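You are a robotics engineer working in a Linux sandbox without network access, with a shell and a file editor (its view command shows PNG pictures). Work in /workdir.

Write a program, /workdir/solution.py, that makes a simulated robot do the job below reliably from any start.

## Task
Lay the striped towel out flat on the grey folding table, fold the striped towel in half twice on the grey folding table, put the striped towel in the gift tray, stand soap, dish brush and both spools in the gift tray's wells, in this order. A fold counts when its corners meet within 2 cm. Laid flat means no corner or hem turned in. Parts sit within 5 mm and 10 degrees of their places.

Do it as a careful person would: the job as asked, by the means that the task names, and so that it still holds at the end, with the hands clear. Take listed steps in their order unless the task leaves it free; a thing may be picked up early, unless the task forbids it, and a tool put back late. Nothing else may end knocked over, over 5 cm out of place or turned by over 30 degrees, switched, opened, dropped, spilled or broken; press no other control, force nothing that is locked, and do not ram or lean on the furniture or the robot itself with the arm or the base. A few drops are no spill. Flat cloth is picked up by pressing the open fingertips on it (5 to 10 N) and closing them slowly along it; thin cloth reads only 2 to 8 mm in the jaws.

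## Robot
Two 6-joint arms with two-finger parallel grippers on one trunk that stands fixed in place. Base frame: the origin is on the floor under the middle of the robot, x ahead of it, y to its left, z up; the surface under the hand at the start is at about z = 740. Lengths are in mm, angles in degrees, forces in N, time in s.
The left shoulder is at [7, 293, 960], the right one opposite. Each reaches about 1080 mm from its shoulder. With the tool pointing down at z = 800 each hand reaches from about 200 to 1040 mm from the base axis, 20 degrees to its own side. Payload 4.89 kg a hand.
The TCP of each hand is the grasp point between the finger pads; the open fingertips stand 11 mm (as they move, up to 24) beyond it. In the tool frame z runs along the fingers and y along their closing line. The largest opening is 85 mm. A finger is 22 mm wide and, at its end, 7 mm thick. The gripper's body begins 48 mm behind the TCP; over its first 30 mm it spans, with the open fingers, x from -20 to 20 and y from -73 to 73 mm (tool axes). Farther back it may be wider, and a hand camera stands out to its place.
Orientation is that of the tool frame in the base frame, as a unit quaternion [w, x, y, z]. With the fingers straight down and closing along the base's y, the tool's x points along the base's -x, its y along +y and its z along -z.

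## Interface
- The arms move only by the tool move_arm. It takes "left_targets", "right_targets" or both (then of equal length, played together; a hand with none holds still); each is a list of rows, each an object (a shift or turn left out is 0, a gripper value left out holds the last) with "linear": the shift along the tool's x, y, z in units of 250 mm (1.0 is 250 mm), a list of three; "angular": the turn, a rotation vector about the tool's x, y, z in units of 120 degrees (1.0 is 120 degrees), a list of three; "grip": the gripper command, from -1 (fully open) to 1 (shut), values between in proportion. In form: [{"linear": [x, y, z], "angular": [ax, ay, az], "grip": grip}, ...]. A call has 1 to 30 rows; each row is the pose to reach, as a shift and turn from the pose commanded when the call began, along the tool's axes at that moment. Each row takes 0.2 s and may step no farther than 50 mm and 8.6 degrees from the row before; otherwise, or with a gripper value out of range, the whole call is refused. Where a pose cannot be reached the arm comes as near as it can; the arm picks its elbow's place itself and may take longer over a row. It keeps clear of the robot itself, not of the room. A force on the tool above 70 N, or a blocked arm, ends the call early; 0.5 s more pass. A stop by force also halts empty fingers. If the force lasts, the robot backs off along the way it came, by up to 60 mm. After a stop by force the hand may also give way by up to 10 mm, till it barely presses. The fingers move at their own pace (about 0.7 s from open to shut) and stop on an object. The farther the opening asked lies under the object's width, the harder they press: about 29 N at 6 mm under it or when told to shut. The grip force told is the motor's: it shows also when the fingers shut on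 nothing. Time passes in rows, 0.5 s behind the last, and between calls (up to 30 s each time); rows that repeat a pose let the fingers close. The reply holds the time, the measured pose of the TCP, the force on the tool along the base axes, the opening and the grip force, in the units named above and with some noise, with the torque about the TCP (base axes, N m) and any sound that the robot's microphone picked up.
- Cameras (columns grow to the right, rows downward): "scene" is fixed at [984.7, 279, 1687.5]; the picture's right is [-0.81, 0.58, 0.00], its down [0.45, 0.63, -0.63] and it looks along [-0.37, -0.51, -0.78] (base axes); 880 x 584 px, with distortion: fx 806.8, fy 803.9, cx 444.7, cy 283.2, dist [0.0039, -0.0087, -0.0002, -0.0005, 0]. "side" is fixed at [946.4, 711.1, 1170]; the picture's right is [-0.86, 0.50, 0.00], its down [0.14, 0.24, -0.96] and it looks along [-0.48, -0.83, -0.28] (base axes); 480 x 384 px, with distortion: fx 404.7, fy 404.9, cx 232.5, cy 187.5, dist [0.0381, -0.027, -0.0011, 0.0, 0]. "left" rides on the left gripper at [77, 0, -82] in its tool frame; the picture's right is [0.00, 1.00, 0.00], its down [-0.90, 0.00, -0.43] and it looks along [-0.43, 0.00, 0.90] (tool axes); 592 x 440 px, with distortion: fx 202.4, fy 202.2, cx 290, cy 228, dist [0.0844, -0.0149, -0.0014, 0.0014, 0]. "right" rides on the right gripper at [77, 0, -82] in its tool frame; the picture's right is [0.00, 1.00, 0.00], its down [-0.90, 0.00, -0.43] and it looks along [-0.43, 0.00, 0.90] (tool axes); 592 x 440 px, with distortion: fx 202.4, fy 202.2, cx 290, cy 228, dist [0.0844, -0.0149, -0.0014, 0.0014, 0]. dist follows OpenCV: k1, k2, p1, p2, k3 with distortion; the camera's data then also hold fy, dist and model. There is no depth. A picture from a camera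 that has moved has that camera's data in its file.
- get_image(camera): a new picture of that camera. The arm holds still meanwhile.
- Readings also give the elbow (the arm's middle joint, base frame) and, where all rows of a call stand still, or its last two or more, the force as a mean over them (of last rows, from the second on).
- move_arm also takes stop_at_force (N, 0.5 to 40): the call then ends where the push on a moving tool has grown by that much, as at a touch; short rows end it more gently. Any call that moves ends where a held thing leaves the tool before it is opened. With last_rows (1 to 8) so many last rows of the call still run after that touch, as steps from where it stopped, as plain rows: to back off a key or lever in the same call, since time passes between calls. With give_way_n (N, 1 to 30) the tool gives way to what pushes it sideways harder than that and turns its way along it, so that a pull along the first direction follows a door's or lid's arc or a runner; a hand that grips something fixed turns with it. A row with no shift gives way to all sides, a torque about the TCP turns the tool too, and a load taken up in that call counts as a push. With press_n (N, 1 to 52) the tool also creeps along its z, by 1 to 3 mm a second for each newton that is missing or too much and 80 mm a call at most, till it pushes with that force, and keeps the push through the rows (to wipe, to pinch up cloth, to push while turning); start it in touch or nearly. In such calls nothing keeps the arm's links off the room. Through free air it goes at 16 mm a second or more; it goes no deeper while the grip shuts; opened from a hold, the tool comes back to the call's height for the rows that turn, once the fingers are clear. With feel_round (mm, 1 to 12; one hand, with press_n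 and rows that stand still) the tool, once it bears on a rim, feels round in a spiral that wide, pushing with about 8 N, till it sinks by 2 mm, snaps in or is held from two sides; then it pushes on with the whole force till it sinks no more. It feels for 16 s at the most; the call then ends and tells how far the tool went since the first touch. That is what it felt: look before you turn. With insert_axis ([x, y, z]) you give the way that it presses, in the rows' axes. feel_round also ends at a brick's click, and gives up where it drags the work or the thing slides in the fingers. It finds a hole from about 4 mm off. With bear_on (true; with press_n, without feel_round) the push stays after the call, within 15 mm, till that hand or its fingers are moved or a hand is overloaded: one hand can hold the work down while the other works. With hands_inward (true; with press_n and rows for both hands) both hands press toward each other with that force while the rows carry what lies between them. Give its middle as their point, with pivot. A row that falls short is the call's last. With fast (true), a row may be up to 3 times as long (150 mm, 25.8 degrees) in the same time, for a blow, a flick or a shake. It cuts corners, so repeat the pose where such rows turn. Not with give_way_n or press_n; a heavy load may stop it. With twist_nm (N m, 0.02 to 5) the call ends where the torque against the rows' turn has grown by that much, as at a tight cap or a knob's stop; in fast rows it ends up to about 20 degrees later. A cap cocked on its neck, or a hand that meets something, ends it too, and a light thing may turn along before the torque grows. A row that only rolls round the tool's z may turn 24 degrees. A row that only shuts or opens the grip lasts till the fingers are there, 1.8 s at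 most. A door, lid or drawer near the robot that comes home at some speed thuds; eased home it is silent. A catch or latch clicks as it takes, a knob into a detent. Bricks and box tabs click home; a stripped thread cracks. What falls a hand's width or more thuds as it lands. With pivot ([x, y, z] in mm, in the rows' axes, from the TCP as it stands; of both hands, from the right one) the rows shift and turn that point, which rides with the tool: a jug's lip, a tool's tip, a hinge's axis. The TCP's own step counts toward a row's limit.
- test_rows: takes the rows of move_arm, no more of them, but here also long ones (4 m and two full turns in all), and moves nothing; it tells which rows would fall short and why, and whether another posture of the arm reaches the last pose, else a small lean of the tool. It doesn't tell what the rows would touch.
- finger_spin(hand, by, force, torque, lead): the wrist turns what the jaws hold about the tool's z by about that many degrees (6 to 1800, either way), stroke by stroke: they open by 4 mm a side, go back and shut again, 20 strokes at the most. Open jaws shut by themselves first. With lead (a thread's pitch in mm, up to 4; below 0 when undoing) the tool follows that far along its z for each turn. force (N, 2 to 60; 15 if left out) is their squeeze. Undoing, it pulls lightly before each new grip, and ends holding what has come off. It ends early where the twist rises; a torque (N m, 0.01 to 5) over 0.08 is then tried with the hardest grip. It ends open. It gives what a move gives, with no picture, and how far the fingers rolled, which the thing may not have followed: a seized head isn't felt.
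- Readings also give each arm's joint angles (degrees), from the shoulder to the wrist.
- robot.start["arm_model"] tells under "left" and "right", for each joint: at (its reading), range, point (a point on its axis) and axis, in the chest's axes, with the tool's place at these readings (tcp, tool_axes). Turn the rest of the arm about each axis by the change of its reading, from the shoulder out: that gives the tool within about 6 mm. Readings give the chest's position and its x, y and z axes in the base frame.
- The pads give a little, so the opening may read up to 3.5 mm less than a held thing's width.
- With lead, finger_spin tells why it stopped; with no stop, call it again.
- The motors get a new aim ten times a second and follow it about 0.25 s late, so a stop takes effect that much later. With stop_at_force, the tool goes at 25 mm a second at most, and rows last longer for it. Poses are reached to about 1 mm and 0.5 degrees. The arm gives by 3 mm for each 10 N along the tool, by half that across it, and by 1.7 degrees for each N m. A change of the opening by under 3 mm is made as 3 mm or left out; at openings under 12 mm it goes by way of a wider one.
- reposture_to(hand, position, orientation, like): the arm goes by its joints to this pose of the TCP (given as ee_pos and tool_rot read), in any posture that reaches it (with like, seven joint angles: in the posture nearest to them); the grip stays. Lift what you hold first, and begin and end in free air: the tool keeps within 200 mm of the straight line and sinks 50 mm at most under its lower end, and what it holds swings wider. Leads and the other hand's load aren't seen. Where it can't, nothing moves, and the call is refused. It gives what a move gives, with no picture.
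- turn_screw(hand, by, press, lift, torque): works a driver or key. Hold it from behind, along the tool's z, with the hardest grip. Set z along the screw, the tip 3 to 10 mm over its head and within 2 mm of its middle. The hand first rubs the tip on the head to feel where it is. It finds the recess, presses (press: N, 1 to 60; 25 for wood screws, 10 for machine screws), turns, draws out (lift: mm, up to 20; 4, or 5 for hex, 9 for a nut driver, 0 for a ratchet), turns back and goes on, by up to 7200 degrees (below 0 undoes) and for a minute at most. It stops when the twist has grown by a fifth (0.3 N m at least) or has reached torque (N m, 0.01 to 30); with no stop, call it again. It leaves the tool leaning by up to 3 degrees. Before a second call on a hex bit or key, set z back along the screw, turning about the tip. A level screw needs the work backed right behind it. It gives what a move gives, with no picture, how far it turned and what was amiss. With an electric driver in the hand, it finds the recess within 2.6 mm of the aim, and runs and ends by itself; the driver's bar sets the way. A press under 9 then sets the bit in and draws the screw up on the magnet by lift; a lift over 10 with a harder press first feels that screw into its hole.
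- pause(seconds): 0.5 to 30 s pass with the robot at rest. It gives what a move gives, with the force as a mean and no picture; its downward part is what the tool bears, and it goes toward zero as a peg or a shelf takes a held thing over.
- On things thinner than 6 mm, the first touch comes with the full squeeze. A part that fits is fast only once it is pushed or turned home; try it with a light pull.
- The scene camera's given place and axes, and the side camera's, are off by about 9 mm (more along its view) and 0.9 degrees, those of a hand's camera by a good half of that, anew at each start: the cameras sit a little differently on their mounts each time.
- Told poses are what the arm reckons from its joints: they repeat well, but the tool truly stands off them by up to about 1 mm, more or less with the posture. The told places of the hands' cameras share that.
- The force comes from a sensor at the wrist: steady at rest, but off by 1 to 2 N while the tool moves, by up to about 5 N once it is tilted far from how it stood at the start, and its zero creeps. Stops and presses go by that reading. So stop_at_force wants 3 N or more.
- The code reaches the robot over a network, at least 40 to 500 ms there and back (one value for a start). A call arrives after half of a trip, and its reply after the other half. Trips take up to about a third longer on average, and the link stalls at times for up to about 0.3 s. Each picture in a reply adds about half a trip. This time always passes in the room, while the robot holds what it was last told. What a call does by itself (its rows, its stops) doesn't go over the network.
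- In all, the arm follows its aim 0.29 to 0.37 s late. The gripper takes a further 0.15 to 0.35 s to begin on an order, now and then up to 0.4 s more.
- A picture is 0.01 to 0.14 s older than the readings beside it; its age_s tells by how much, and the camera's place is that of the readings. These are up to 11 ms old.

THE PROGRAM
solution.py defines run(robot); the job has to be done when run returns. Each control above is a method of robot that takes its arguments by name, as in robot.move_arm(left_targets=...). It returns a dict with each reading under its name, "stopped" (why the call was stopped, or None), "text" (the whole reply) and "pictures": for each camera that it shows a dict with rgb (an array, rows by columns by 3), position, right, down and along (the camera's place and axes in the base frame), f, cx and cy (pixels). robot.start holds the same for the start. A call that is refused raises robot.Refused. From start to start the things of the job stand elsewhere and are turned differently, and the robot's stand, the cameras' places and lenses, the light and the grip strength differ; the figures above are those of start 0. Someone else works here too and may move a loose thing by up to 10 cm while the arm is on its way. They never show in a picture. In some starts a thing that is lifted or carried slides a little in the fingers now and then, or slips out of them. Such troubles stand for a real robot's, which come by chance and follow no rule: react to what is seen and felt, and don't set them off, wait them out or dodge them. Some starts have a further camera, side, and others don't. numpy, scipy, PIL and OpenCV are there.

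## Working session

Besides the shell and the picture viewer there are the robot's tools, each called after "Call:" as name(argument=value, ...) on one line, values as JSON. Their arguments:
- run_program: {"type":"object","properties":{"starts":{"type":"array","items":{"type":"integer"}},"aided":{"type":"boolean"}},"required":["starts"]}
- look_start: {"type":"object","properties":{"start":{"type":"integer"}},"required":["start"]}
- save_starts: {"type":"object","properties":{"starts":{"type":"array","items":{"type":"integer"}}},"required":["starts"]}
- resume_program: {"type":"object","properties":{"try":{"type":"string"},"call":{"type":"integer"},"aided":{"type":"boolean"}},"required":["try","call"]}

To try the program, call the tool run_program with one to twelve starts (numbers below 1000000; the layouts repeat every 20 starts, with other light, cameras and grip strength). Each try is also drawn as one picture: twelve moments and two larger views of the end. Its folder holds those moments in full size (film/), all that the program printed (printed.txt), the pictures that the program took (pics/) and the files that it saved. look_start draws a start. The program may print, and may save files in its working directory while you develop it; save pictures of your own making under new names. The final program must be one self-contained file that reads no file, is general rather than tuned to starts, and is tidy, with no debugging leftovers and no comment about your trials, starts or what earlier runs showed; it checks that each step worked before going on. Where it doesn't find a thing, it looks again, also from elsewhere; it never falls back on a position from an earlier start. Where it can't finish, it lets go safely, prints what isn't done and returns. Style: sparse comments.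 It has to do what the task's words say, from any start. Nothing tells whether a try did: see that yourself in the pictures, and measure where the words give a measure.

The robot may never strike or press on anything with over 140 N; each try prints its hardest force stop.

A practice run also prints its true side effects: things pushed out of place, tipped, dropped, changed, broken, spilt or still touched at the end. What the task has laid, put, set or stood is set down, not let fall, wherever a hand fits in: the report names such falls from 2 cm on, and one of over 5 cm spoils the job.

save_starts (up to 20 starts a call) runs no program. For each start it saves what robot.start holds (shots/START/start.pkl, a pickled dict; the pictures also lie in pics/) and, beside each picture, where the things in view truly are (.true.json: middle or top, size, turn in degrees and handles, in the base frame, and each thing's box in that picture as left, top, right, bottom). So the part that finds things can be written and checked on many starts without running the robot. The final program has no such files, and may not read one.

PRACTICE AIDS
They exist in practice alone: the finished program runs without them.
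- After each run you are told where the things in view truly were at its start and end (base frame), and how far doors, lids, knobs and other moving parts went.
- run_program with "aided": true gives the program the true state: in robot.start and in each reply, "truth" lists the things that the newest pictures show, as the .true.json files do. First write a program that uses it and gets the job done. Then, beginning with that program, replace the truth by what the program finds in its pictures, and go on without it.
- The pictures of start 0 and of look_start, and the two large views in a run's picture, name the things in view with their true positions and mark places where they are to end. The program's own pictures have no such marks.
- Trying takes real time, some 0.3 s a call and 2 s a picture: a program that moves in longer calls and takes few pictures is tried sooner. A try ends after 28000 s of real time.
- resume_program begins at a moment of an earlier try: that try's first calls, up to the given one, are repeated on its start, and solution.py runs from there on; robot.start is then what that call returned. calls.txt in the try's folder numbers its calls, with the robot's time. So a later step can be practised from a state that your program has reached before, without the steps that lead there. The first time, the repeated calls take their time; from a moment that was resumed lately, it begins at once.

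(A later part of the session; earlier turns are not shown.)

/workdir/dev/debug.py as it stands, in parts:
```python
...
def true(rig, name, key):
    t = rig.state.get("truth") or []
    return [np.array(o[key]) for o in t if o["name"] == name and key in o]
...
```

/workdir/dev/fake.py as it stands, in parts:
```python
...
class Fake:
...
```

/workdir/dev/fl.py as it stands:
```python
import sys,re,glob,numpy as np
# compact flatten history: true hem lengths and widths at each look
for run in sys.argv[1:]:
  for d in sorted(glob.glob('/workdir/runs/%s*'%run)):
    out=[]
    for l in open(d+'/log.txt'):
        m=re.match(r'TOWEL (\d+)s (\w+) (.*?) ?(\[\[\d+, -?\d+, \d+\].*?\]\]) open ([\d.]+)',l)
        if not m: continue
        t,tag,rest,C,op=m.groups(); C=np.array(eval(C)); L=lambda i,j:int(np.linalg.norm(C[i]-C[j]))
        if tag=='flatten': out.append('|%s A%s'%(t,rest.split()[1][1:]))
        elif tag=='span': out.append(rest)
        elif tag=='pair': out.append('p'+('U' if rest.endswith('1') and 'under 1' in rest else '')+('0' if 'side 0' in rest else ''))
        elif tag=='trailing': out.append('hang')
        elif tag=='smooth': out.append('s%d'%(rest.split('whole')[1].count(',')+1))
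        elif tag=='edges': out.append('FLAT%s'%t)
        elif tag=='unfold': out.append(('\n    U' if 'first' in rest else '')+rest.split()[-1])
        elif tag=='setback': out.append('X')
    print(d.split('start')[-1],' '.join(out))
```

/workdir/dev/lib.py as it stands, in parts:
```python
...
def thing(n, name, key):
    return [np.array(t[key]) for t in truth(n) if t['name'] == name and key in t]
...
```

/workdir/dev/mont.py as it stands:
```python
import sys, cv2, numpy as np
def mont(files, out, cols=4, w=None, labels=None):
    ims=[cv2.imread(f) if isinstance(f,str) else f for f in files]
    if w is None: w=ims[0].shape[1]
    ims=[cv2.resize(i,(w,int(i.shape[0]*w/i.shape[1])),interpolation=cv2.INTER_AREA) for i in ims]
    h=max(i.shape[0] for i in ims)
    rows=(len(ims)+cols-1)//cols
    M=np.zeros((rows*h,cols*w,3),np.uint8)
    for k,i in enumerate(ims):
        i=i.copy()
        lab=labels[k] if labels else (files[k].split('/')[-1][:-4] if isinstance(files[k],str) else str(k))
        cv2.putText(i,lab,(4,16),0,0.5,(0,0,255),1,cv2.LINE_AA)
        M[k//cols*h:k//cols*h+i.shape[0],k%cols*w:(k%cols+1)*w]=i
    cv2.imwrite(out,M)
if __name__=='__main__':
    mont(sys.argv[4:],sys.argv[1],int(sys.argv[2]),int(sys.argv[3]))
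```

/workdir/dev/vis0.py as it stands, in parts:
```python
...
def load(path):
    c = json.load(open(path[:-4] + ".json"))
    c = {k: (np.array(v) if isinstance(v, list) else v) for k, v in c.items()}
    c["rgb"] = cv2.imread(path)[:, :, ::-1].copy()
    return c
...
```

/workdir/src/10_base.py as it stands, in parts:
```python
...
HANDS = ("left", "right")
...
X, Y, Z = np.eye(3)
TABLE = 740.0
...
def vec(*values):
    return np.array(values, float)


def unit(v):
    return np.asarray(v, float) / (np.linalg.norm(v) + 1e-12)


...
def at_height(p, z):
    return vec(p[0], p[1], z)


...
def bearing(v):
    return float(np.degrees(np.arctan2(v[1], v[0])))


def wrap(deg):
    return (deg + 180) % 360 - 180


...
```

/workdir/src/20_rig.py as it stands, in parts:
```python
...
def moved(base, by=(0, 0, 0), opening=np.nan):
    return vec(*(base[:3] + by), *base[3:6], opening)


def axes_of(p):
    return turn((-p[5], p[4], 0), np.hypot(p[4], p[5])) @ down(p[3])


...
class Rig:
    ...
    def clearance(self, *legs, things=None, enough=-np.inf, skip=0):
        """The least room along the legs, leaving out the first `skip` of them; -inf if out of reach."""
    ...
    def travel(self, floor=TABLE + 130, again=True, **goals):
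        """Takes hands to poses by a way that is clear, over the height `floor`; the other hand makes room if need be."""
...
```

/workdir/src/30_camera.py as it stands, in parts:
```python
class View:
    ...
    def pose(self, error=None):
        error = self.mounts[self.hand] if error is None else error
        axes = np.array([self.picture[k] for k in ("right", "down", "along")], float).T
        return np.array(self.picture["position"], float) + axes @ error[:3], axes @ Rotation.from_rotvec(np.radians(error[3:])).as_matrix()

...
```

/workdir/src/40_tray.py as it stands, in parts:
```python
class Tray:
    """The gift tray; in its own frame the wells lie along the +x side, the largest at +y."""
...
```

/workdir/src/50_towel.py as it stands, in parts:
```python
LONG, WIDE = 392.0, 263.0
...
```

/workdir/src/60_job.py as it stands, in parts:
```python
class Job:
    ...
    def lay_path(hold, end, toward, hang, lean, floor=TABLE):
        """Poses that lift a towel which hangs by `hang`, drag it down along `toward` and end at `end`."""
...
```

```bash
cd /workdir; python3 dev/f5.py 083 2>&1 | cut -c1-220 | tail -50; python3 dev/fl.py 083 2>&1 | cut -c1-330 | tail -40
```

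```text
260 610 F1 [[5,3],[1,-3]] true [2,-4] [4,-5] P [6.8,4.3] [7,-22,-18] fl [4,4.3] zB 70 
      land [195,109] [[1,-4,1],[55,0,8],[46,4,20]] 
       0.94 [197.9 111.3] [-1.6 4.9] [[3,-5,1],[8,3,13],[1,5,10]] 
       0.95 [196.3 107.8] [ 0.7 -0.1] [[0,-8,6],[0,2,18],[0,4,15]] bay depth 18 
261 265 F1 [[-2,6],[0,-6]] true [8,0] [8,-2] P [4,4.8] [9,-26,-29] fl [3.6,4.4] zB 71 
      land [189,111] [[6,0,1],[61,4,10],[53,3,15]] 
       0.95 [202.2 127.3] [-0.4 23.1] [[2,-2,1],[28,12,7],[14,7,7]] 
261 686 F1 [[2,-1],[6,1]] true [-1,-3] [-1,0] P [7.6,5.1] [9,-19,-21] fl [4.4,2.5] zB 68 
      land [191,112] [[-1,-2,1],[54,-5,20],[47,-1,19]] 
       0.90 [196 119.3] [-1.1 11 ] [[3,0,1],[14,-1,7],[0,-1,6]] 
       0.92 [196.3 117.2] [-1.2 9.4] [[1,0,6],[14,3,12],[0,0,10]] bay depth 16 
262 335 F1 [[7,2],[4,-2]] true [0,-4] [5,-7] P [3.2,3.6] [9,-14,-18] P [9.7,3.6] [16,-14,-22] fl [9.2,3.6] zB 1 
      land [193,139] [[0,-2,2],[127,-47,5],[20,-3,18]] 
       0.77 [191 126] [ 5.9 -1.1] [[3,-2,2],[103,-60,1],[-11,-5,15]] 
264 506 F1 [[2,-4],[5,4]] true [-6,-5] [-1,-4] P [6.4,6.4] [8,-27,-28] fl [4.1,3.5] zB 82 
      land [192,124] [[-6,-5,8],[34,-5,20],[35,1,26]] 
       0.69 [200.3 138.5] [-1.1 30.3] [[-9,-1,7],[43,12,21],[0,5,7]] 
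264 788 F1 [[3,8],[-1,-8]] true [3,1] [7,-2] P [4.9,4.9] [5,-7,-21] fl [2.3,4.9] zB 1 
265 458 F1 [[3,2],[-4,-2]] true [3,-3] [5,-2] P [4.4,4.8] [12,-19,-25] fl [4,4.4] zB 71 
      land [190,111] [[2,-3,1],[56,-1,9],[44,-1,19]] 
       0.93 [191.7 113.6] [0.1 8.3] [[0,-4,1],[10,-1,13],[1,-6,7]] 
       0.94 [193 114] [0.1 9.6] [[0,-4,6],[12,-2,17],[1,-7,10]] bay depth 16 
266 232 F1 [[3,2],[6,-2]] true [6,-3] [2,-6] P [7.6,4.4] [8,-22,-20] fl [3.9,3.9] zB 70 
      land [192,109] [[5,-2,1],[57,-1,9],[52,1,12]] 
       0.94 [193.2 111.5] [0.6 4.2] [[3,-3,1],[10,-1,11],[2,-2,11]] 
       0.93 [194.9 116.8] [-0.9 10.1] [[1,-3,6],[16,1,15],[2,-1,18]] bay depth 10 
267 249 F1 [[4,3],[3,-3]] true [5,-1] [5,0] P [7.5,4.5] [9,-20,-20] fl [4,2.5] zB 70 
      land [190,107] [[4,-1,1],[52,-2,9],[47,0,15]] 
       0.94 [195.2 117.7] [-0.3 11.6] [[6,-3,1],[14,4,9],[-2,3,11]] 
       0.94 [193.8 118.8] [-0.3 11.3] [[8,-4,6],[14,3,14],[-1,1,15]] bay depth 12 
268 255 F1 [[7,12],[4,-12]] true [8,-4] [8,-1] P [2.7,3.5] [11,-19,-22] P [4.9,3.5] [17,-21,-26] fl [4.3,2.4] zB 69 
      land [190,116] [[6,-3,1],[55,-10,15],[47,-7,17]] 
       0.88 [192.2 116.9] [ -0.4 -24 ] [[4,-3,1],[18,-3,10],[2,-5,14]] 
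268 1087 F1 [[7,6],[3,-6]] true [5,-6] [3,-1] P [6.5,3.5] [7,-22,-19] fl [5.7,3.5] zB 69 
      land [191,112] [[4,-5,1],[46,-9,10],[41,-9,24]] 
       0.88 [193.4 123.4] [ 2.3 12.4] [[2,-3,3],[14,-6,16],[1,-8,20]] 
       0.86 [194 121.4] [ 1.9 13.8] [[2,-3,8],[17,-5,19],[1,-10,23]] bay depth 13 
269 234 F1 [[3,-2],[5,2]] true [2,4] [-1,0] P [8.4,3.6] [7,-26,-26] fl [8,3.6] zB 80 
      land [194,121] [[2,4,2],[55,2,18],[24,4,24]] 
       0.84 [196 118.3] [-0.8 11.6] [[-2,4,3],[21,7,20],[7,4,17]] 
269 1531 F1 [[-1,3],[-1,-3]] true [2,4] [-1,8] P [5.2,4.4] [4,-21,-20] fl [4,4.4] zB 74 
      land [194,119] [[2,4,1],[48,7,21],[50,-4,28]] 
       0.78 [195.6 117.9] [19.6 12.9] [[-1,1,2],[-4,-3,13],[12,-4,10]] 
271 224 F1 [[7,0],[5,-0]] true [2,-5] [2,-2] P [4.8,2.9] [8,-19,-19] fl [4,2.4] zB 71 
      land [190,108] [[1,-3,1],[53,-4,11],[43,-2,23]] 
       0.97 [190.6 116.9] [-0.1 11.5] [[1,-5,1],[12,0,8],[-2,-2,4]] 
       0.97 [192.7 116.7] [ 0.9 11.1] [[9,-4,6],[12,0,13],[-3,-3,9]] bay depth 16 
260 |36 A.20 hang 349 |101 A.48 p 211 |142 A.87 p 246 |184 A.87 p 242 |228 A.87 s1 hang 387 |321 A.60 p |342 A.29 hang 366 |410 A.56 p 272 |450 A.70 p 287 |488 A.98 s3 s4 s4 s4 FLAT554
261 |32 A.22 hang 346 |90 A.46 p 259 |124 A.73 p 286 |157 A.97 s3 s4 s4 s4 FLAT213 X 
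    U4.8 8.4 197 |391 A.34 hang 241 |454 A.52 p 284 |491 A.71 hang 408 |556 A.61 p 285 |591 A.98 s4 s4 s4 FLAT634
262 |32 A.23 hang 386 |98 A.43 p 284 |138 A.93 s3 p 285 |190 A.96 s3 p 285 |240 A.01 s3 s4 s4 FLAT286 X 
    U7.1 2.0 206 |468 A.75 p 213 |509 A.80 p 201 |547 A.83 hang 387 |608 A.46 hang 397 |673 A.61 p 273 |708 A.89 p |725 A.82 p 257 |758 A.87 hang 417 |828 A.54 hang 392 |890 A.51 hang 359 |957 A.58 p 216 |996 A.90 s1 p 212 |1045 A.92 s1 p 212 |1093 A.84 hang 377 |1160 A.43 p 213 |1195 A.81 p 258 |1230 A.84 p 229 |1266 A.96 s2 ha
263 |30 A.26 hang 384 |95 A.63 p 283 |132 A.85 p 285 |165 A.00 s4 s4 FLAT193 X |218 A.01 s4 FLAT230 X |249 A.00 s4 FLAT259 X |279 A.00 s4 FLAT290 X |308 A.00 s4 FLAT319 X |336 A.00 s4 FLAT346 X |365 A.00 s4 FLAT377 X |394 A.00 s4 FLAT406 X |422 A.00 s4 FLAT432 X |453 A.00 s4 FLAT464 X |484 A.00 s4 FLAT496 X |520 A.01 s4 FLAT531 
264 |41 A.27 hang 312 |107 A.44 hang 411 |177 A.57 p 275 |222 A.88 s2 p 287 |290 A.94 s3 s3 pU 287 |371 A.82 p 286 |411 A.99 s4 s4 FLAT444 X 
    U2.3 2.3 330 |666 A.02 s4 s3 s4 FLAT727 X 
    U0.0 
    U9.3 |918 A.28 hang 283 |988 A.58 p 268 |1033 A.93 s3 p 287 |1100 A.93 s3 p 287 |1169 A.93 s3 p 286 |1239 A.93 s2 p 287 |1308 A.93 s3 p 288 |1376 A.93 s3 hang 300 |1477 A.96 s4 s4 s4 s4 s4 s4 pU 288
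265 |35 A.19 hang 361 |101 A.49 hang 298 |168 A.82 p 286 |204 A.98 s3 s3 pU 285 |268 A.80 p0 |284 A.80 p 287 |322 A.99 s3 s4 s4 s4 FLAT403
266 |32 A.21 hang 296 |93 A.42 p 282 |128 A.86 p 286 |160 A.00 s4 s4 FLAT186
267 |39 A.26 hang 358 |110 A.38 p 273 |150 A.75 p 286 |187 A.00 s4 FLAT199
268 |31 A.26 hang 368 |100 A.46 p 283 |135 A.95 s4 s4 s4 s4 FLAT207 X 
    U0.8 
    U0.0 |386 A.24 hang 279 |453 A.46 hang 399 |525 A.57 p 283 |563 A.57 p |587 A.21 hang |626 A.29 hang 238 |699 A.38 hang 305 |769 A.50 hang 322 |833 A.45 hang 358 |896 A.61 p 241 |934 A.94 s3 p 285 |984 A.97 s4 s4 s4 FLAT1030
269 |33 A.25 hang 356 |104 A.56 p 284 |146 A.02 s4 s4 FLAT178 X 
    U2.8 2.0 226 |370 A.28 hang 230 |437 A.52 hang |484 A.45 p 272 |527 A.54 hang 323 |600 A.45 p 257 |647 A.75 hang 384 |722 A.62 p 297 |760 A.45 hang 350 |830 A.41 hang 339 |900 A.56 p 272 |942 A.75 p 285 |979 A.99 s2 s3 s4 s2 s3 pU 284 |1100 A.80 p 285 |1136 A.99 s2 s2 pU 285 |1204 A.80 p 285 |1241 A.00 s2 s3 s4 s3 pU 286 |13
270 |28 A.25 hang 346 |86 A.45 p 287 |118 A.95 s3 s3 pU 287 |178 A.81 p 285 |215 A.00 s4 s4 FLAT245 X |272 A.01 s4 FLAT289 X |317 A.02 s4 FLAT333 X |361 A.01 s4 FLAT377 X |400 A.01 s4 FLAT414 X |442 A.02 s4 FLAT458 X |486 A.01 s4 FLAT502 X |529 A.01 s4 FLAT544 X |571 A.02 s4 FLAT586 X |610 A.02 s4 FLAT626 X |652 A.02 s4 FLAT668 
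271 |34 A.26 hang 320 |98 A.62 p 286 |134 A.00 s4 s4 s4 FLAT178
```

```bash
cd /workdir && cat dev/fake.py | head -60; cat dev/lib.py | head -40; python3 -c "
import pickle
for s in (263,270,261): print(pickle.load(open('runs/083_start%d/job.pkl'%s,'rb'))[:5])" | cut -c1-400; python3 - <<'E'
import json
for k in range(20):
    T=json.load(open(f'/workdir/shots/{k}/pics/000_scene.true.json'))['things']
    print(k,[t.get('top') or t.get('centre') for t in T if 'table' in t['name']][:1],end='; ')
E
```

```text
# kinematic stand-in for dry runs
class Fake:
    class Refused(Exception): pass
    def __init__(s, n):
        s.start = pickle.load(open(f'/workdir/shots/{n}/start.pkl', 'rb')); s.s = dict(s.start); s.arms = {h: Arm(s.start, h) for h in HANDS}
    def move_arm(s, **kw):
        st = dict(s.s); st['stopped'] = None
        for h in HANDS:
            rows = kw.get(h + '_targets')
            if not rows: continue
            assert len(rows) <= 30
            p0 = np.array(st[h + '_ee_pos']); R0 = Rotation.from_quat(np.roll(st[h + '_tool_rot'], -1)).as_matrix()
            q = np.array(st[h + '_joint angles'])[Arm.JOINTS]; lp, lR = p0, R0
            for r in rows:
                p = p0 + R0 @ np.array(r['linear']) * 250; R = R0 @ Rotation.from_rotvec(np.radians(r['angular']) * 120).as_matrix()
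                assert length(p - lp) <= 50 and np.degrees(Rotation.from_matrix(lR.T @ R).magnitude()) <= 8.6, (p - lp, np.degrees(Rotation.from_matrix(lR.T @ R).magnitude()))
                lp, lR = p, R
                lean = -unit(R[:2, 2]) * np.degrees(np.arccos(np.clip(-R[2, 2], -1, 1)))
                yaw = bearing((turn((lean[1], -lean[0], 0), length(lean)) @ R)[:, 1]) - 90
                q2 = s.arms[h].solve(pose(p, yaw, lean), q)
                if q2 is None: print('fake: unreachable', h, p, yaw, lean)
                else: q = q2
            st[h + '_ee_pos'] = p; st[h + '_tool_rot'] = np.roll(Rotation.from_matrix(R).as_quat(), 1); st[h + '_joint angles'] = np.insert(q, 2, 0)
            st[h + '_gripper_width'] = max((1 - rows[-1]['grip']) * 42.5, 2.5)
        st['clock'] = st['clock'] + 0.2 * len(rows or kw['left_targets']) + 0.7
        s.s = st
        return st
    def get_image(s, camera): return s.start
import json, glob, sys, time, os, pickle
for _f in sorted(glob.glob('/workdir/src/*.py')): exec(compile(open(_f).read(), _f, 'exec'))
np.set_printoptions(suppress=True, precision=1, linewidth=200)
sys.path.insert(0, '/workdir/dev')
from mont import mont
def loadpic(path):
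    c = json.load(open(path[:-4] + ".json"))
    c["rgb"] = cv2.imread(path)[:, :, ::-1].copy()
    return c
def loadview(path, mounts, opening=85.0):
    return View(loadpic(path), 'left' if 'left' in os.path.basename(path) else 'right', mounts, opening)
import functools
@functools.cache
def truth(n):
    return json.load(open(f'/workdir/shots/{n%20}/pics/000_scene.true.json'))['things']
def thing(n, name, key):
    return [np.array(t[key]) for t in truth(n) if t['name'] == name and key in t]
def runview(run, i, mounts=None):
    p, hand, m, w, tr, clock = pickle.load(open(f'/workdir/runs/{run}/view{i:03d}.pkl', 'rb'))
    p['rgb'] = cv2.imdecode(p['rgb'], 1)
    v = View(p, hand, m if mounts is None else mounts, w); v.truth = tr; v.clock = clock; v.index = i
    return v
def runviews(run, mounts=None):
    return [runview(run, i, mounts) for i in range(len(glob.glob(f'/workdir/runs/{run}/view*.pkl')))]
def bgr(im): return np.ascontiguousarray(im[:, :, ::-1])
def px(g, xy): return tuple(np.round(g.cell(xy))[::-1].astype(int).tolist())
def drawcloth(v,c,C=None,corners=None,minscore=0.6):
    g=c.grid; vs=v if isinstance(v,list) else [v]
    im=np.zeros((*g.shape,3),np.uint8); best=np.zeros(g.shape); P=g.points(742)
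    for v in vs:
        t,s=v.sample(v.rgb,P); near=s/np.linalg.norm(P-v.pose()[0],axis=2); im[near>best]=t[near>best]; best=np.maximum(best,near)
    im=bgr(im)
    cs,_=cv2.findContours(np.uint8(c.mask),cv2.RETR_LIST,cv2.CHAIN_APPROX_NONE); cv2.drawContours(im,cs,-1,(0,255,0),1)
    if C is not None:
        for k,p in enumerate(C): cv2.circle(im,px(g,p),4,(0,0,255),1); cv2.putText(im,str(k),tuple(np.add(px(g,p),(5,-3)).tolist()),0,0.35,(0,0,255))
    for k in corners or []:
        if k.score>minscore:
            col=(255,0,255) if k.hem else (0,140,255)
            cv2.line(im,px(g,k.xy),px(g,k.at(34,0)),col,2); cv2.line(im,px(g,k.xy),px(g,k.at(0,54)),col,1)
            cv2.putText(im,'%.0f'%(k.score*100),px(g,k.at(-22,-22)),0,0.45,(0,0,0),1,cv2.LINE_AA)
(array([ 6.42030511e+02, -2.61023330e+02, -4.63993974e-03]), {'left': array([ 2.41760001, -0.32388015, -5.21206296, -0.31187648, -0.62286516,
        0.22637762]), 'right': array([-2.64048538, -5.96944393,  6.74775804,  0.07870327,  0.03028361,
        0.5711853 ])}, np.float64(-587.0233297253916), np.float64(439.0305107657706), array([639.03051077, 125.97667027]))
(array([ 6.41974424e+02, -2.62340392e+02, -6.54215935e-02]), {'left': array([ 3.97354297, -0.4845568 ,  1.60360339,  0.55290788, -0.13656031,
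       -0.28412257]), 'right': array([ 2.35696351e-03, -5.55306186e+00,  4.78319345e+00, -3.08092355e-01,
        5.54467017e-01, -3.90642095e-01])}, np.float64(-588.3403921817633), np.float64(438.9744235497527), array([638.97442355, 124.65960782]))
(array([ 5.92087387e+02, -2.61910789e+02, -2.04217044e-02]), {'left': array([ 0.10816099,  1.41472301, -1.58729576, -0.25164301, -0.30015686,
       -0.13857312]), 'right': array([-2.48110277, -2.15374671,  4.1806527 , -0.22021388,  0.04592192,
       -0.13728012])}, np.float64(-587.9107887130964), np.float64(387.08738676966107), array([587.08738677, 125.08921129]))
0 [[688.0, 53.0, 740.0]]; 1 [[738.0, 103.0, 740.0]]; 2 [[688.0, 53.0, 740.0]]; 3 [[788.0, 103.0, 740.0]]; 4 [[688.0, 103.0, 740.0]]; 5 [[738.0, 103.0, 740.0]]; 6 [[688.0, 103.0, 740.0]]; 7 [[638.0, 53.0, 740.0]]; 8 [[738.0, 103.0, 740.0]]; 9 [[738.0, 103.0, 740.0]]; 10 [[788.0, 103.0, 740.0]]; 11 [[688.0, 103.0, 740.0]]; 12 [[738.0, 53.0, 740.0]]; 13 [[738.0, 3.0, 740.0]]; 14 [[638.0, 103.0, 740.0]]; 15 [[688.0, 103.0, 740.0]]; 16 [[588.0, 103.0, 740.0]]; 17 [[688.0, 103.0, 740.0]]; 18 [[738.0, 53.0, 740.0]]; 19 [[638.0, 53.0, 740.0]]; 
```

```bash
cd /workdir && cat > /tmp/g.py <<'E'
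exec(open('/workdir/dev/lib.py').read()); exec(open('/workdir/dev/fake.py').read())
def mk(n):
    job=Job(Fake(n)); rig=job.rig
    tx,ty,_=thing(n,'grey folding table','top')[0]
    job.tray=Tray(tx-146,ty-365,0); rig.wall=ty-691; job.edge=tx-350; rig.back=job.edge+690
    job.middle=vec(np.clip(560,job.edge+200,job.edge+330),ty-365+126+LONG/2+65); job.rest=vec(max(590,job.edge+190),job.middle[1])
    rig.travel(**rig.HOME)
    return job,rig
E
cat > /tmp/g1.py <<'E'
exec(open('/tmp/g.py').read())
job,rig=mk(3)
print(LONG,WIDE,job.middle)
for cx in (640,620,600):
  ring=np.array([[cx-133,-65],[cx-133,327],[cx+133,327],[cx+133,-65]],float)
  toward,line=-Y[:2],unit(ring[2:].mean(0)-ring[:2].mean(0)); opening=38
  places=[ring[:2].mean(0)+15*line,ring[2:].mean(0)-15*line]
  for hands,x,shift in product(permutations(HANDS),(639,620,600),(0,40)):
    out=[]
    for turns in product((0,-180,180),repeat=2):
        hold={h:pose(at_height(p,TABLE+40),wrap(2*bearing(line))/2+t,opening=opening) for h,p,t in zip(hands,places,turns)}
        centre=vec(x,job.middle[1]+shift)
        path=job.lay_path(hold,centre+(LONG/4-7)*toward,toward,(LONG-opening)/2+5,40)
        path.append({h:moved(p,-45*axes_of(p)[:,2]) for h,p in path[-1].items()})
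        rs=[rig.clearance(hold,*path[:k],skip=1) for k in range(0,8)]
        if rs[0]>0: out.append((turns,[int(r) if np.isfinite(r) else None for r in rs]))
    print(cx,hands[0],x,shift,out[:3])
E
python3 /tmp/g1.py 2>&1 | cut -c1-250; grep -n "^LONG\|^WIDE\|LONG, WIDE" src/*.py
```

```text
392.0 263.0 [638. 125.]
640 left 639 0 [((0, 0), [51, None, None, None, None, None, None, None]), ((0, 180), [52, None, None, None, None, None, None, None]), ((-180, 0), [21, None, None, None, None, None, None, None])]
640 left 639 40 [((0, 0), [51, None, None, None, None, None, None, None]), ((0, 180), [52, None, None, None, None, None, None, None]), ((-180, 0), [21, None, None, None, None, None, None, None])]
640 left 620 0 [((0, 0), [51, None, None, None, None, None, None, None]), ((0, 180), [52, None, None, None, None, None, None, None]), ((-180, 0), [21, None, None, None, None, None, None, None])]
640 left 620 40 [((0, 0), [51, None, None, None, None, None, None, None]), ((0, 180), [52, None, None, None, None, None, None, None]), ((-180, 0), [21, None, None, None, None, None, None, None])]
640 left 600 0 [((0, 0), [51, None, None, None, None, None, None, None]), ((0, 180), [52, None, None, None, None, None, None, None]), ((-180, 0), [21, None, None, None, None, None, None, None])]
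640 left 600 40 [((0, 0), [51, None, None, None, None, None, None, None]), ((0, 180), [52, None, None, None, None, None, None, None]), ((-180, 0), [21, None, None, None, None, None, None, None])]
640 right 639 0 [((0, 0), [29, 29, None, None, None, None, None, None]), ((0, -180), [29, 29, None, None, None, None, None, None]), ((180, 0), [21, 21, None, None, None, None, None, None])]
640 right 639 40 [((0, 0), [29, 29, None, None, None, None, None, None]), ((0, -180), [29, 29, None, None, None, None, None, None]), ((180, 0), [21, 21, None, None, None, None, None, None])]
640 right 620 0 [((0, 0), [29, 29, None, None, None, None, None, None]), ((0, -180), [29, 29, None, None, None, None, None, None]), ((180, 0), [21, 21, None, None, None, None, None, None])]
640 right 620 40 [((0, 0), [29, 29, None, None, None, None, None, None]), ((0, -180), [29, 29, None, None, None, None, None, None]), ((180, 0), [21, 21, None, None, None, None, None, None])]
640 right 600 0 [((0, 0), [29, 29, None, None, None, None, None, None]), ((0, -180), [29, 29, None, None, None, None, None, None]), ((180, 0), [21, 21, None, None, None, None, None, None])]
640 right 600 40 [((0, 0), [29, 29, None, None, None, None, None, None]), ((0, -180), [29, 29, None, None, None, None, None, None]), ((180, 0), [21, 21, None, None, None, None, None, None])]
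620 left 639 0 [((0, 0), [53, 53, None, None, None, None, None, None]), ((0, 180), [53, 53, None, None, None, None, None, None]), ((-180, 0), [21, 21, None, None, None, None, None, None])]
620 left 639 40 [((0, 0), [53, 53, None, None, None, None, None, None]), ((0, 180), [53, 53, None, None, None, None, None, None]), ((-180, 0), [21, 21, None, None, None, None, None, None])]
620 left 620 0 [((0, 0), [53, 53, None, None, None, None, None, None]), ((0, 180), [53, 53, None, None, None, None, None, None]), ((-180, 0), [21, 21, None, None, None, None, None, None])]
620 left 620 40 [((0, 0), [53, 53, None, None, None, None, None, None]), ((0, 180), [53, 53, None, None, None, None, None, None]), ((-180, 0), [21, 21, None, None, None, None, None, None])]
620 left 600 0 [((0, 0), [53, 53, None, None, None, None, None, None]), ((0, 180), [53, 53, None, None, None, None, None, None]), ((-180, 0), [21, 21, None, None, None, None, None, None])]
620 left 600 40 [((0, 0), [53, 53, None, None, None, None, None, None]), ((0, 180), [53, 53, None, None, None, None, None, None]), ((-180, 0), [21, 21, None, None, None, None, None, None])]
620 right 639 0 [((0, 0), [29, 29, None, None, None, None, None, None]), ((0, -180), [30, 29, None, None, None, None, None, None]), ((180, 0), [21, 21, None, None, None, None, None, None])]
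620 right 639 40 [((0, 0), [29, 29, None, None, None, None, None, None]), ((0, -180), [30, 29, None, None, None, None, None, None]), ((180, 0), [21, 21, None, None, None, None, None, None])]
620 right 620 0 [((0, 0), [29, 29, None, None, None, None, None, None]), ((0, -180), [30, 29, None, None, None, None, None, None]), ((180, 0), [21, 21, None, None, None, None, None, None])]
620 right 620 40 [((0, 0), [29, 29, None, None, None, None, None, None]), ((0, -180), [30, 29, None, None, None, None, None, None]), ((180, 0), [21, 21, None, None, None, None, None, None])]
620 right 600 0 [((0, 0), [29, 29, None, None, None, None, None, None]), ((0, -180), [30, 29, None, None, None, None, None, None]), ((180, 0), [21, 21, None, None, None, None, None, None])]
620 right 600 40 [((0, 0), [29, 29, None, None, None, None, None, None]), ((0, -180), [30, 29, None, None, None, None, None, None]), ((180, 0), [21, 21, None, None, None, None, None, None])]
600 left 639 0 [((0, 0), [55, 54, None, None, None, None, None, None]), ((0, 180), [54, 54, None, None, None, None, None, None]), ((-180, 0), [21, 21, None, None, None, None, None, None])]
600 left 639 40 [((0, 0), [55, 54, None, None, None, None, None, None]), ((0, 180), [54, 54, None, None, None, None, None, None]), ((-180, 0), [21, 21, None, None, None, None, None, None])]
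600 left 620 0 [((0, 0), [55, 54, None, None, None, None, None, None]), ((0, 180), [54, 54, None, None, None, None, None, None]), ((-180, 0), [21, 21, None, None, None, None, None, None])]
600 left 620 40 [((0, 0), [55, 54, None, None, None, None, None, None]), ((0, 180), [54, 54, None, None, None, None, None, None]), ((-180, 0), [21, 21, None, None, None, None, None, None])]
600 left 600 0 [((0, 0), [55, 54, None, None, None, None, None, None]), ((0, 180), [54, 54, None, None, None, None, None, None]), ((-180, 0), [21, 21, None, None, None, None, None, None])]
600 left 600 40 [((0, 0), [55, 54, None, None, None, None, None, None]), ((0, 180), [54, 54, None, None, None, None, None, None]), ((-180, 0), [21, 21, None, None, None, None, None, None])]
600 right 639 0 [((0, 0), [30, 30, None, None, None, None, None, None]), ((0, -180), [30, 30, None, None, None, None, None, None]), ((180, 0), [21, 21, None, None, None, None, None, None])]
600 right 639 40 [((0, 0), [30, 30, None, None, None, None, None, None]), ((0, -180), [30, 30, None, None, None, None, None, None]), ((180, 0), [21, 21, None, None, None, None, None, None])]
600 right 620 0 [((0, 0), [30, 30, None, None, None, None, None, None]), ((0, -180), [30, 30, None, None, None, None, None, None]), ((180, 0), [21, 21, None, None, None, None, None, None])]
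600 right 620 40 [((0, 0), [30, 30, None, None, None, None, None, None]), ((0, -180), [30, 30, None, None, None, None, None, None]), ((180, 0), [21, 21, None, None, None, None, None, None])]
600 right 600 0 [((0, 0), [30, 30, None, None, None, None, None, None]), ((0, -180), [30, 30, None, None, None, None, None, None]), ((180, 0), [21, 21, None, None, None, None, None, None])]
600 right 600 40 [((0, 0), [30, 30, None, None, None, None, None, None]), ((0, -180), [30, 30, None, None, None, None, None, None]), ((180, 0), [21, 21, None, None, None, None, None, None])]
src/50_towel.py:1:LONG, WIDE = 392.0, 263.0
```

```bash
cd /workdir && cat dev/notes.py | head -30; grep -n "TOWEL" runs/083_start264/log.txt | grep -v "top \[\[" | awk 'NR>=48' | cut -c1-190 | head -60
```

```text
import sys,glob; sys.path.insert(0,'/workdir/dev')
from mont import mont
fs=[]; cols=int(sys.argv[1]); w=int(sys.argv[2])
for r in sys.argv[3:]:
    sel=slice(None)
    if ':' in r: r,a,b=r.split(':'); sel=slice(int(a or 0),int(b) if b else None)
    fs+=sorted(glob.glob(f'/workdir/runs/{r}/note*.png'))[sel]
mont(fs,'/workdir/view/a.png',cols,w,[f.split('/')[-2][9:]+':'+f[-7:-4] for f in fs])
443:TOWEL 788s fold1 size [196.1 266.5] excess [ 3. -1.] under [[3.0, 8.0], [-1.0, -8.0]] [[707, 230, 741], [700, 232, 742], [439, 231, 747], [442, 232, 745]] open 0.5 top 756.0 mid [571. 13
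450:TOWEL 803s pinched [4.9, 4.9] [[700, 229, 741], [679, 232, 742], [444, 229, 748], [448, 230, 746]] open 0.48 top 761.0 mid [575. 137. 743.] sides [ 21. 235.   5. 252.] diag [256. 231.]
453:TOWEL 806s flight [2.3, 4.9] lean 50 [[671, 153, 741], [595, 232, 815], [445, 229, 748], [448, 230, 746]] open 0.36 top 838.0 mid [552. 133. 764.] sides [132. 164.   4. 236.] diag [239. 
459:TOWEL  [[608, 153, 741], [495, 228, 757], [444, 229, 748], [448, 230, 746]] open 0.27 top 771.0 mid [514. 133. 746.] sides [137.  52.   5. 178.] diag [181.  48.]
461:TOWEL 816s setback a layer slipped out of the fingers in the second fold [[608, 153, 741], [495, 228, 757], [444, 229, 748], [448, 230, 746]] open 0.27 top 771.0 mid [514. 133. 746.] sid
466:TOWEL 824s tray [-0.2  0.1 -0. ] 1.00 [[608, 153, 741], [495, 228, 757], [444, 229, 748], [448, 230, 746]] open 0.27 top 771.0 mid [514. 133. 746.] sides [137.  52.   5. 178.] diag [181.
480:TOWEL 847s unfold first 0.0 [[609, 155, 741], [482, 227, 764], [443, 228, 748], [447, 230, 746]] open 0.26 top 771.0 mid [514. 136. 746.] sides [148.  42.   5. 179.] diag [181.  39.]
495:TOWEL 873s unfold first 9.3 [[606, 161, 741], [495, 224, 744], [452, 236, 747], [455, 236, 747]] open 0.26 top 774.0 mid [512. 141. 746.] sides [128.  45.   3. 169.] diag [171.  42.]
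513:TOWEL 918s flatten 0 0.28 [[654, 42, 741], [624, 165, 767], [587, 207, 746], [605, 215, 748]] open 0.26 top 776.0 mid [575. 104. 747.] sides [129.  60.  20. 180.] diag [178.  57.]
523:TOWEL 950s trailing [[504, 439, 852], [539, 206, 761], [432, 163, 747], [596, 364, 741]] open 0.31 top 861.0 mid [512. 339. 773.] sides [253. 116. 259. 163.] diag [304. 169.]
531:TOWEL 967s span 283 [[543, 297, 1027], [531, 54, 829], [583, -9, 1008], [604, 234, 808]] open 0.28 top 1041.0 mid [557. 149. 941.] sides [314. 197. 315. 236.] diag [309. 195.]
542:TOWEL 988s flatten 1 0.58 [[409, 291, 759], [570, 43, 750], [454, -65, 751], [645, 214, 747]] open 0.53 top 775.0 mid [479. 137. 745.] sides [296. 158. 338. 249.] diag [359. 187.]
549:TOWEL 1001s pair [455.9 -64.3] [646.2 203.4] side -1 under 0 [[411, 291, 758], [570, 44, 750], [475, -35, 744], [622, 182, 747]] open 0.48 top 769.0 mid [480. 135. 745.] sides [294. 124.
552:TOWEL 1006s span 268 [[500, 262, 804], [599, -20, 776], [597, 8, 1016], [560, 283, 1023]] open 0.14 top 1033.0 mid [544. 128. 910.] sides [300. 242. 278. 228.] diag [345. 393.]
569:TOWEL 1033s flatten 2 0.93 [[461, 207, 749], [465, -85, 741], [726, -72, 745], [692, 311, 745]] open 0.88 top 763.0 mid [583. 107. 743.] sides [292. 261. 385. 253.] diag [385. 456.]
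577:TOWEL 1042s smooth [ 9.  3. -0.  1. 12.  9.] whole [0, 1, 3] [[461, 207, 749], [465, -85, 741], [726, -72, 745], [692, 311, 745]] open 0.88 top 763.0 mid [583. 107. 743.] sides [292. 261
578:TOWEL 1042s flap 2 [ 30.2 -36.5] [[461, 207, 749], [465, -85, 741], [726, -72, 745], [692, 311, 745]] open 0.88 top 763.0 mid [583. 107. 743.] sides [292. 261. 385. 253.] diag [385. 456.
593:TOWEL 1067s pair [726.6 -71.4] [695.7 306.2] side -1 under 0 [[461, 209, 749], [471, -87, 741], [724, -36, 749], [697, 274, 748]] open 0.83 top 759.0 mid [584. 108. 743.] sides [296. 258
596:TOWEL 1072s span 287 [[515, 276, 801], [546, -57, 801], [577, -27, 997], [567, 294, 1026]] open 0.17 top 1035.0 mid [540. 127. 921.] sides [334. 201. 322. 232.] diag [366. 417.]
613:TOWEL 1100s flatten 3 0.93 [[451, 221, 748], [448, -77, 741], [703, -82, 752], [693, 305, 746]] open 0.88 top 763.0 mid [571. 110. 743.] sides [298. 255. 387. 256.] diag [394. 454.]
621:TOWEL 1109s smooth [11.  5.  6.  0. 14.  9.] whole [0, 1, 3] [[451, 221, 748], [448, -77, 741], [703, -82, 752], [693, 305, 746]] open 0.88 top 763.0 mid [571. 110. 743.] sides [298. 255
622:TOWEL 1109s flap 2 [ 18.2 -33.5] [[451, 221, 748], [448, -77, 741], [703, -82, 752], [693, 305, 746]] open 0.88 top 763.0 mid [571. 110. 743.] sides [298. 255. 387. 256.] diag [394. 454.
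637:TOWEL 1135s pair [704.9 -80.3] [695.  299.4] side -1 under 0 [[452, 224, 748], [448, -77, 741], [700, -46, 750], [696, 268, 747]] open 0.84 top 759.0 mid [572. 109. 743.] sides [301. 254
640:TOWEL 1140s span 287 [[507, 275, 802], [543, -59, 805], [572, -27, 996], [566, 294, 1026]] open 0.17 top 1036.0 mid [539. 127. 923.] sides [336. 196. 322. 232.] diag [365. 417.]
657:TOWEL 1169s flatten 4 0.93 [[450, 224, 748], [444, -75, 741], [700, -82, 752], [693, 305, 747]] open 0.87 top 762.0 mid [571. 111. 743.] sides [299. 256. 387. 256.] diag [395. 454.]
665:TOWEL 1178s smooth [12.  4.  6. -0. 15.  6.] whole [0, 1, 3] [[450, 224, 748], [444, -75, 741], [700, -82, 752], [693, 305, 747]] open 0.87 top 762.0 mid [571. 111. 743.] sides [299. 256
666:TOWEL 1178s flap 2 [ 26.4 -34.8] [[450, 224, 748], [444, -75, 741], [700, -82, 752], [693, 305, 747]] open 0.87 top 762.0 mid [571. 111. 743.] sides [299. 256. 387. 256.] diag [395. 454.
680:TOWEL 1206s pair [695.3 297.4] [701. -81.] side -1 under 0 [[452, 228, 747], [445, -76, 741], [698, -45, 749], [698, 266, 747]] open 0.84 top 758.0 mid [572. 110. 743.] sides [304. 255. 
683:TOWEL 1211s span 286 [[507, 268, 803], [542, -59, 806], [572, -20, 994], [565, 293, 1027]] open 0.17 top 1035.0 mid [539. 127. 923.] sides [329. 194. 315. 233.] diag [352. 416.]
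700:TOWEL 1239s flatten 5 0.93 [[448, 220, 748], [446, -79, 741], [702, -82, 752], [691, 304, 747]] open 0.88 top 761.0 mid [570. 109. 743.] sides [299. 256. 386. 257.] diag [395. 455.]
708:TOWEL 1248s smooth [11.  8.  1. -1.  1.  0.] whole [0, 1] [[448, 220, 748], [446, -79, 741], [702, -82, 752], [691, 304, 747]] open 0.88 top 761.0 mid [570. 109. 743.] sides [299. 256. 3
709:TOWEL 1248s flap 2 [ 25.6 -30.1] [[448, 220, 748], [446, -79, 741], [702, -82, 752], [691, 304, 747]] open 0.88 top 761.0 mid [570. 109. 743.] sides [299. 256. 386. 257.] diag [395. 455.
724:TOWEL 1275s pair [704.2 -80.8] [693.4 297. ] side -1 under 0 [[450, 224, 747], [447, -80, 741], [698, -44, 750], [696, 267, 747]] open 0.83 top 758.0 mid [571. 108. 743.] sides [304. 254
727:TOWEL 1281s span 287 [[509, 266, 799], [544, -63, 805], [569, -24, 995], [564, 293, 1027]] open 0.17 top 1035.0 mid [538. 125. 921.] sides [331. 196. 319. 236.] diag [355. 420.]
744:TOWEL 1308s flatten 6 0.93 [[452, 220, 747], [447, -78, 741], [700, -83, 752], [695, 304, 746]] open 0.89 top 762.0 mid [572. 109. 743.] sides [298. 253. 387. 257.] diag [392. 455.]
752:TOWEL 1317s smooth [10.  4.  6. -0. 14.  7.] whole [0, 1, 3] [[452, 220, 747], [447, -78, 741], [700, -83, 752], [695, 304, 746]] open 0.89 top 762.0 mid [572. 109. 743.] sides [298. 253
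753:TOWEL 1317s flap 2 [ 27.3 -34.7] [[452, 220, 747], [447, -78, 741], [700, -83, 752], [695, 304, 746]] open 0.89 top 762.0 mid [572. 109. 743.] sides [298. 253. 387. 257.] diag [392. 455.
767:TOWEL 1343s pair [697.  297.3] [703.3 -81.6] side -1 under 0 [[453, 224, 747], [447, -78, 741], [698, -47, 750], [697, 267, 746]] open 0.84 top 759.0 mid [573. 108. 743.] sides [302. 253
770:TOWEL 1348s span 288 [[510, 267, 798], [542, -61, 807], [568, -25, 995], [565, 294, 1027]] open 0.17 top 1035.0 mid [539. 126. 921.] sides [330. 193. 321. 237.] diag [357. 418.]
787:TOWEL 1376s flatten 7 0.93 [[448, 220, 748], [446, -80, 741], [699, -84, 753], [691, 303, 747]] open 0.87 top 761.0 mid [570. 107. 743.] sides [300. 253. 387. 257.] diag [394. 455.]
795:TOWEL 1386s smooth [13.  5.  6.  0. 16.  7.] whole [0, 1, 3] [[448, 220, 748], [446, -80, 741], [699, -84, 753], [691, 303, 747]] open 0.87 top 761.0 mid [570. 107. 743.] sides [300. 253
796:TOWEL 1386s flap 2 [ 17.  -38.7] [[448, 220, 748], [446, -80, 741], [699, -84, 753], [691, 303, 747]] open 0.87 top 761.0 mid [570. 107. 743.] sides [300. 253. 387. 257.] diag [394. 455.
814:TOWEL 1430s trailing [[389, 167, 746], [508, 438, 831], [489, 279, 742], [613, 136, 743]] open 0.48 top 858.0 mid [531. 277. 762.] sides [308. 183. 189. 226.] diag [150. 332.]
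822:TOWEL 1449s span 300 [[538, 3, 1033], [548, 293, 1019], [582, 322, 797], [587, -6, 802]] open 0.17 top 1034.0 mid [576. 152. 922.] sides [291. 226. 328. 236.] diag [399. 371.]
839:TOWEL 1477s flatten 8 0.96 [[419, -23, 742], [424, 343, 751], [681, 343, 741], [669, -26, 742]] open 0.91 top 766.0 mid [553. 150. 743.] sides [366. 257. 369. 250.] diag [450. 443.]
847:TOWEL 1486s smooth [27. 28.  6.  3. 18. 23.] whole [0, 1, 2, 3] [[419, -23, 742], [424, 343, 751], [681, 343, 741], [669, -26, 742]] open 0.91 top 766.0 mid [553. 150. 743.] sides [366. 
859:TOWEL 1504s smooth [17. 11. -1.  2. 15. 18.] whole [0, 1, 2, 3] [[423, -29, 743], [424, 343, 750], [681, 343, 741], [673, -34, 741]] open 0.93 top 763.0 mid [555. 149. 743.] sides [372. 
871:TOWEL 1521s smooth [17. 11.  3.  2.  4. -1.] whole [0, 1, 2, 3] [[426, -45, 741], [424, 344, 749], [681, 343, 741], [673, -34, 741]] open 0.94 top 762.0 mid [555. 148. 743.] sides [389. 
883:TOWEL 1538s smooth [10. 10.  3. -1.  4.  5.] whole [0, 1, 2, 3] [[425, -45, 741], [426, 339, 749], [689, 336, 741], [673, -42, 741]] open 0.95 top 764.0 mid [557. 143. 743.] sides [384. 
895:TOWEL 1556s smooth [11. 10.  0. -1.  6.  7.] whole [0, 1, 2, 3] [[427, -46, 741], [428, 335, 749], [691, 334, 741], [677, -45, 741]] open 0.95 top 763.0 mid [560. 139. 743.] sides [381. 
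907:TOWEL 1573s smooth [10. 11.  3. -2.  6.  9.] whole [0, 1, 2, 3] [[427, -47, 741], [430, 333, 749], [694, 331, 741], [675, -49, 741]] open 0.95 top 763.0 mid [560. 137. 743.] sides [380. 
921:TOWEL 1596s pair [427.9 333. ] [427.3 -49.1] side 1 under 1 [[429, -9, 741], [429, 302, 741], [689, 333, 741], [672, -48, 741]] open 0.89 top 764.0 mid [559. 137. 743.] sides [311. 262. 
924:TOWEL 1602s span 288 [[548, -31, 1010], [553, 276, 993], [597, 324, 799], [595, -49, 801]] open 0.16 top 1036.0 mid [585. 131. 919.] sides [308. 205. 373. 215.] diag [416. 380.]
936:TOWEL  [[696, -42, 752], [691, 288, 751], [510, 339, 747], [504, -48, 748]] open 0.79 top 777.0 mid [619. 134. 744.] sides [330. 188. 387. 192.] diag [424. 385.]
```

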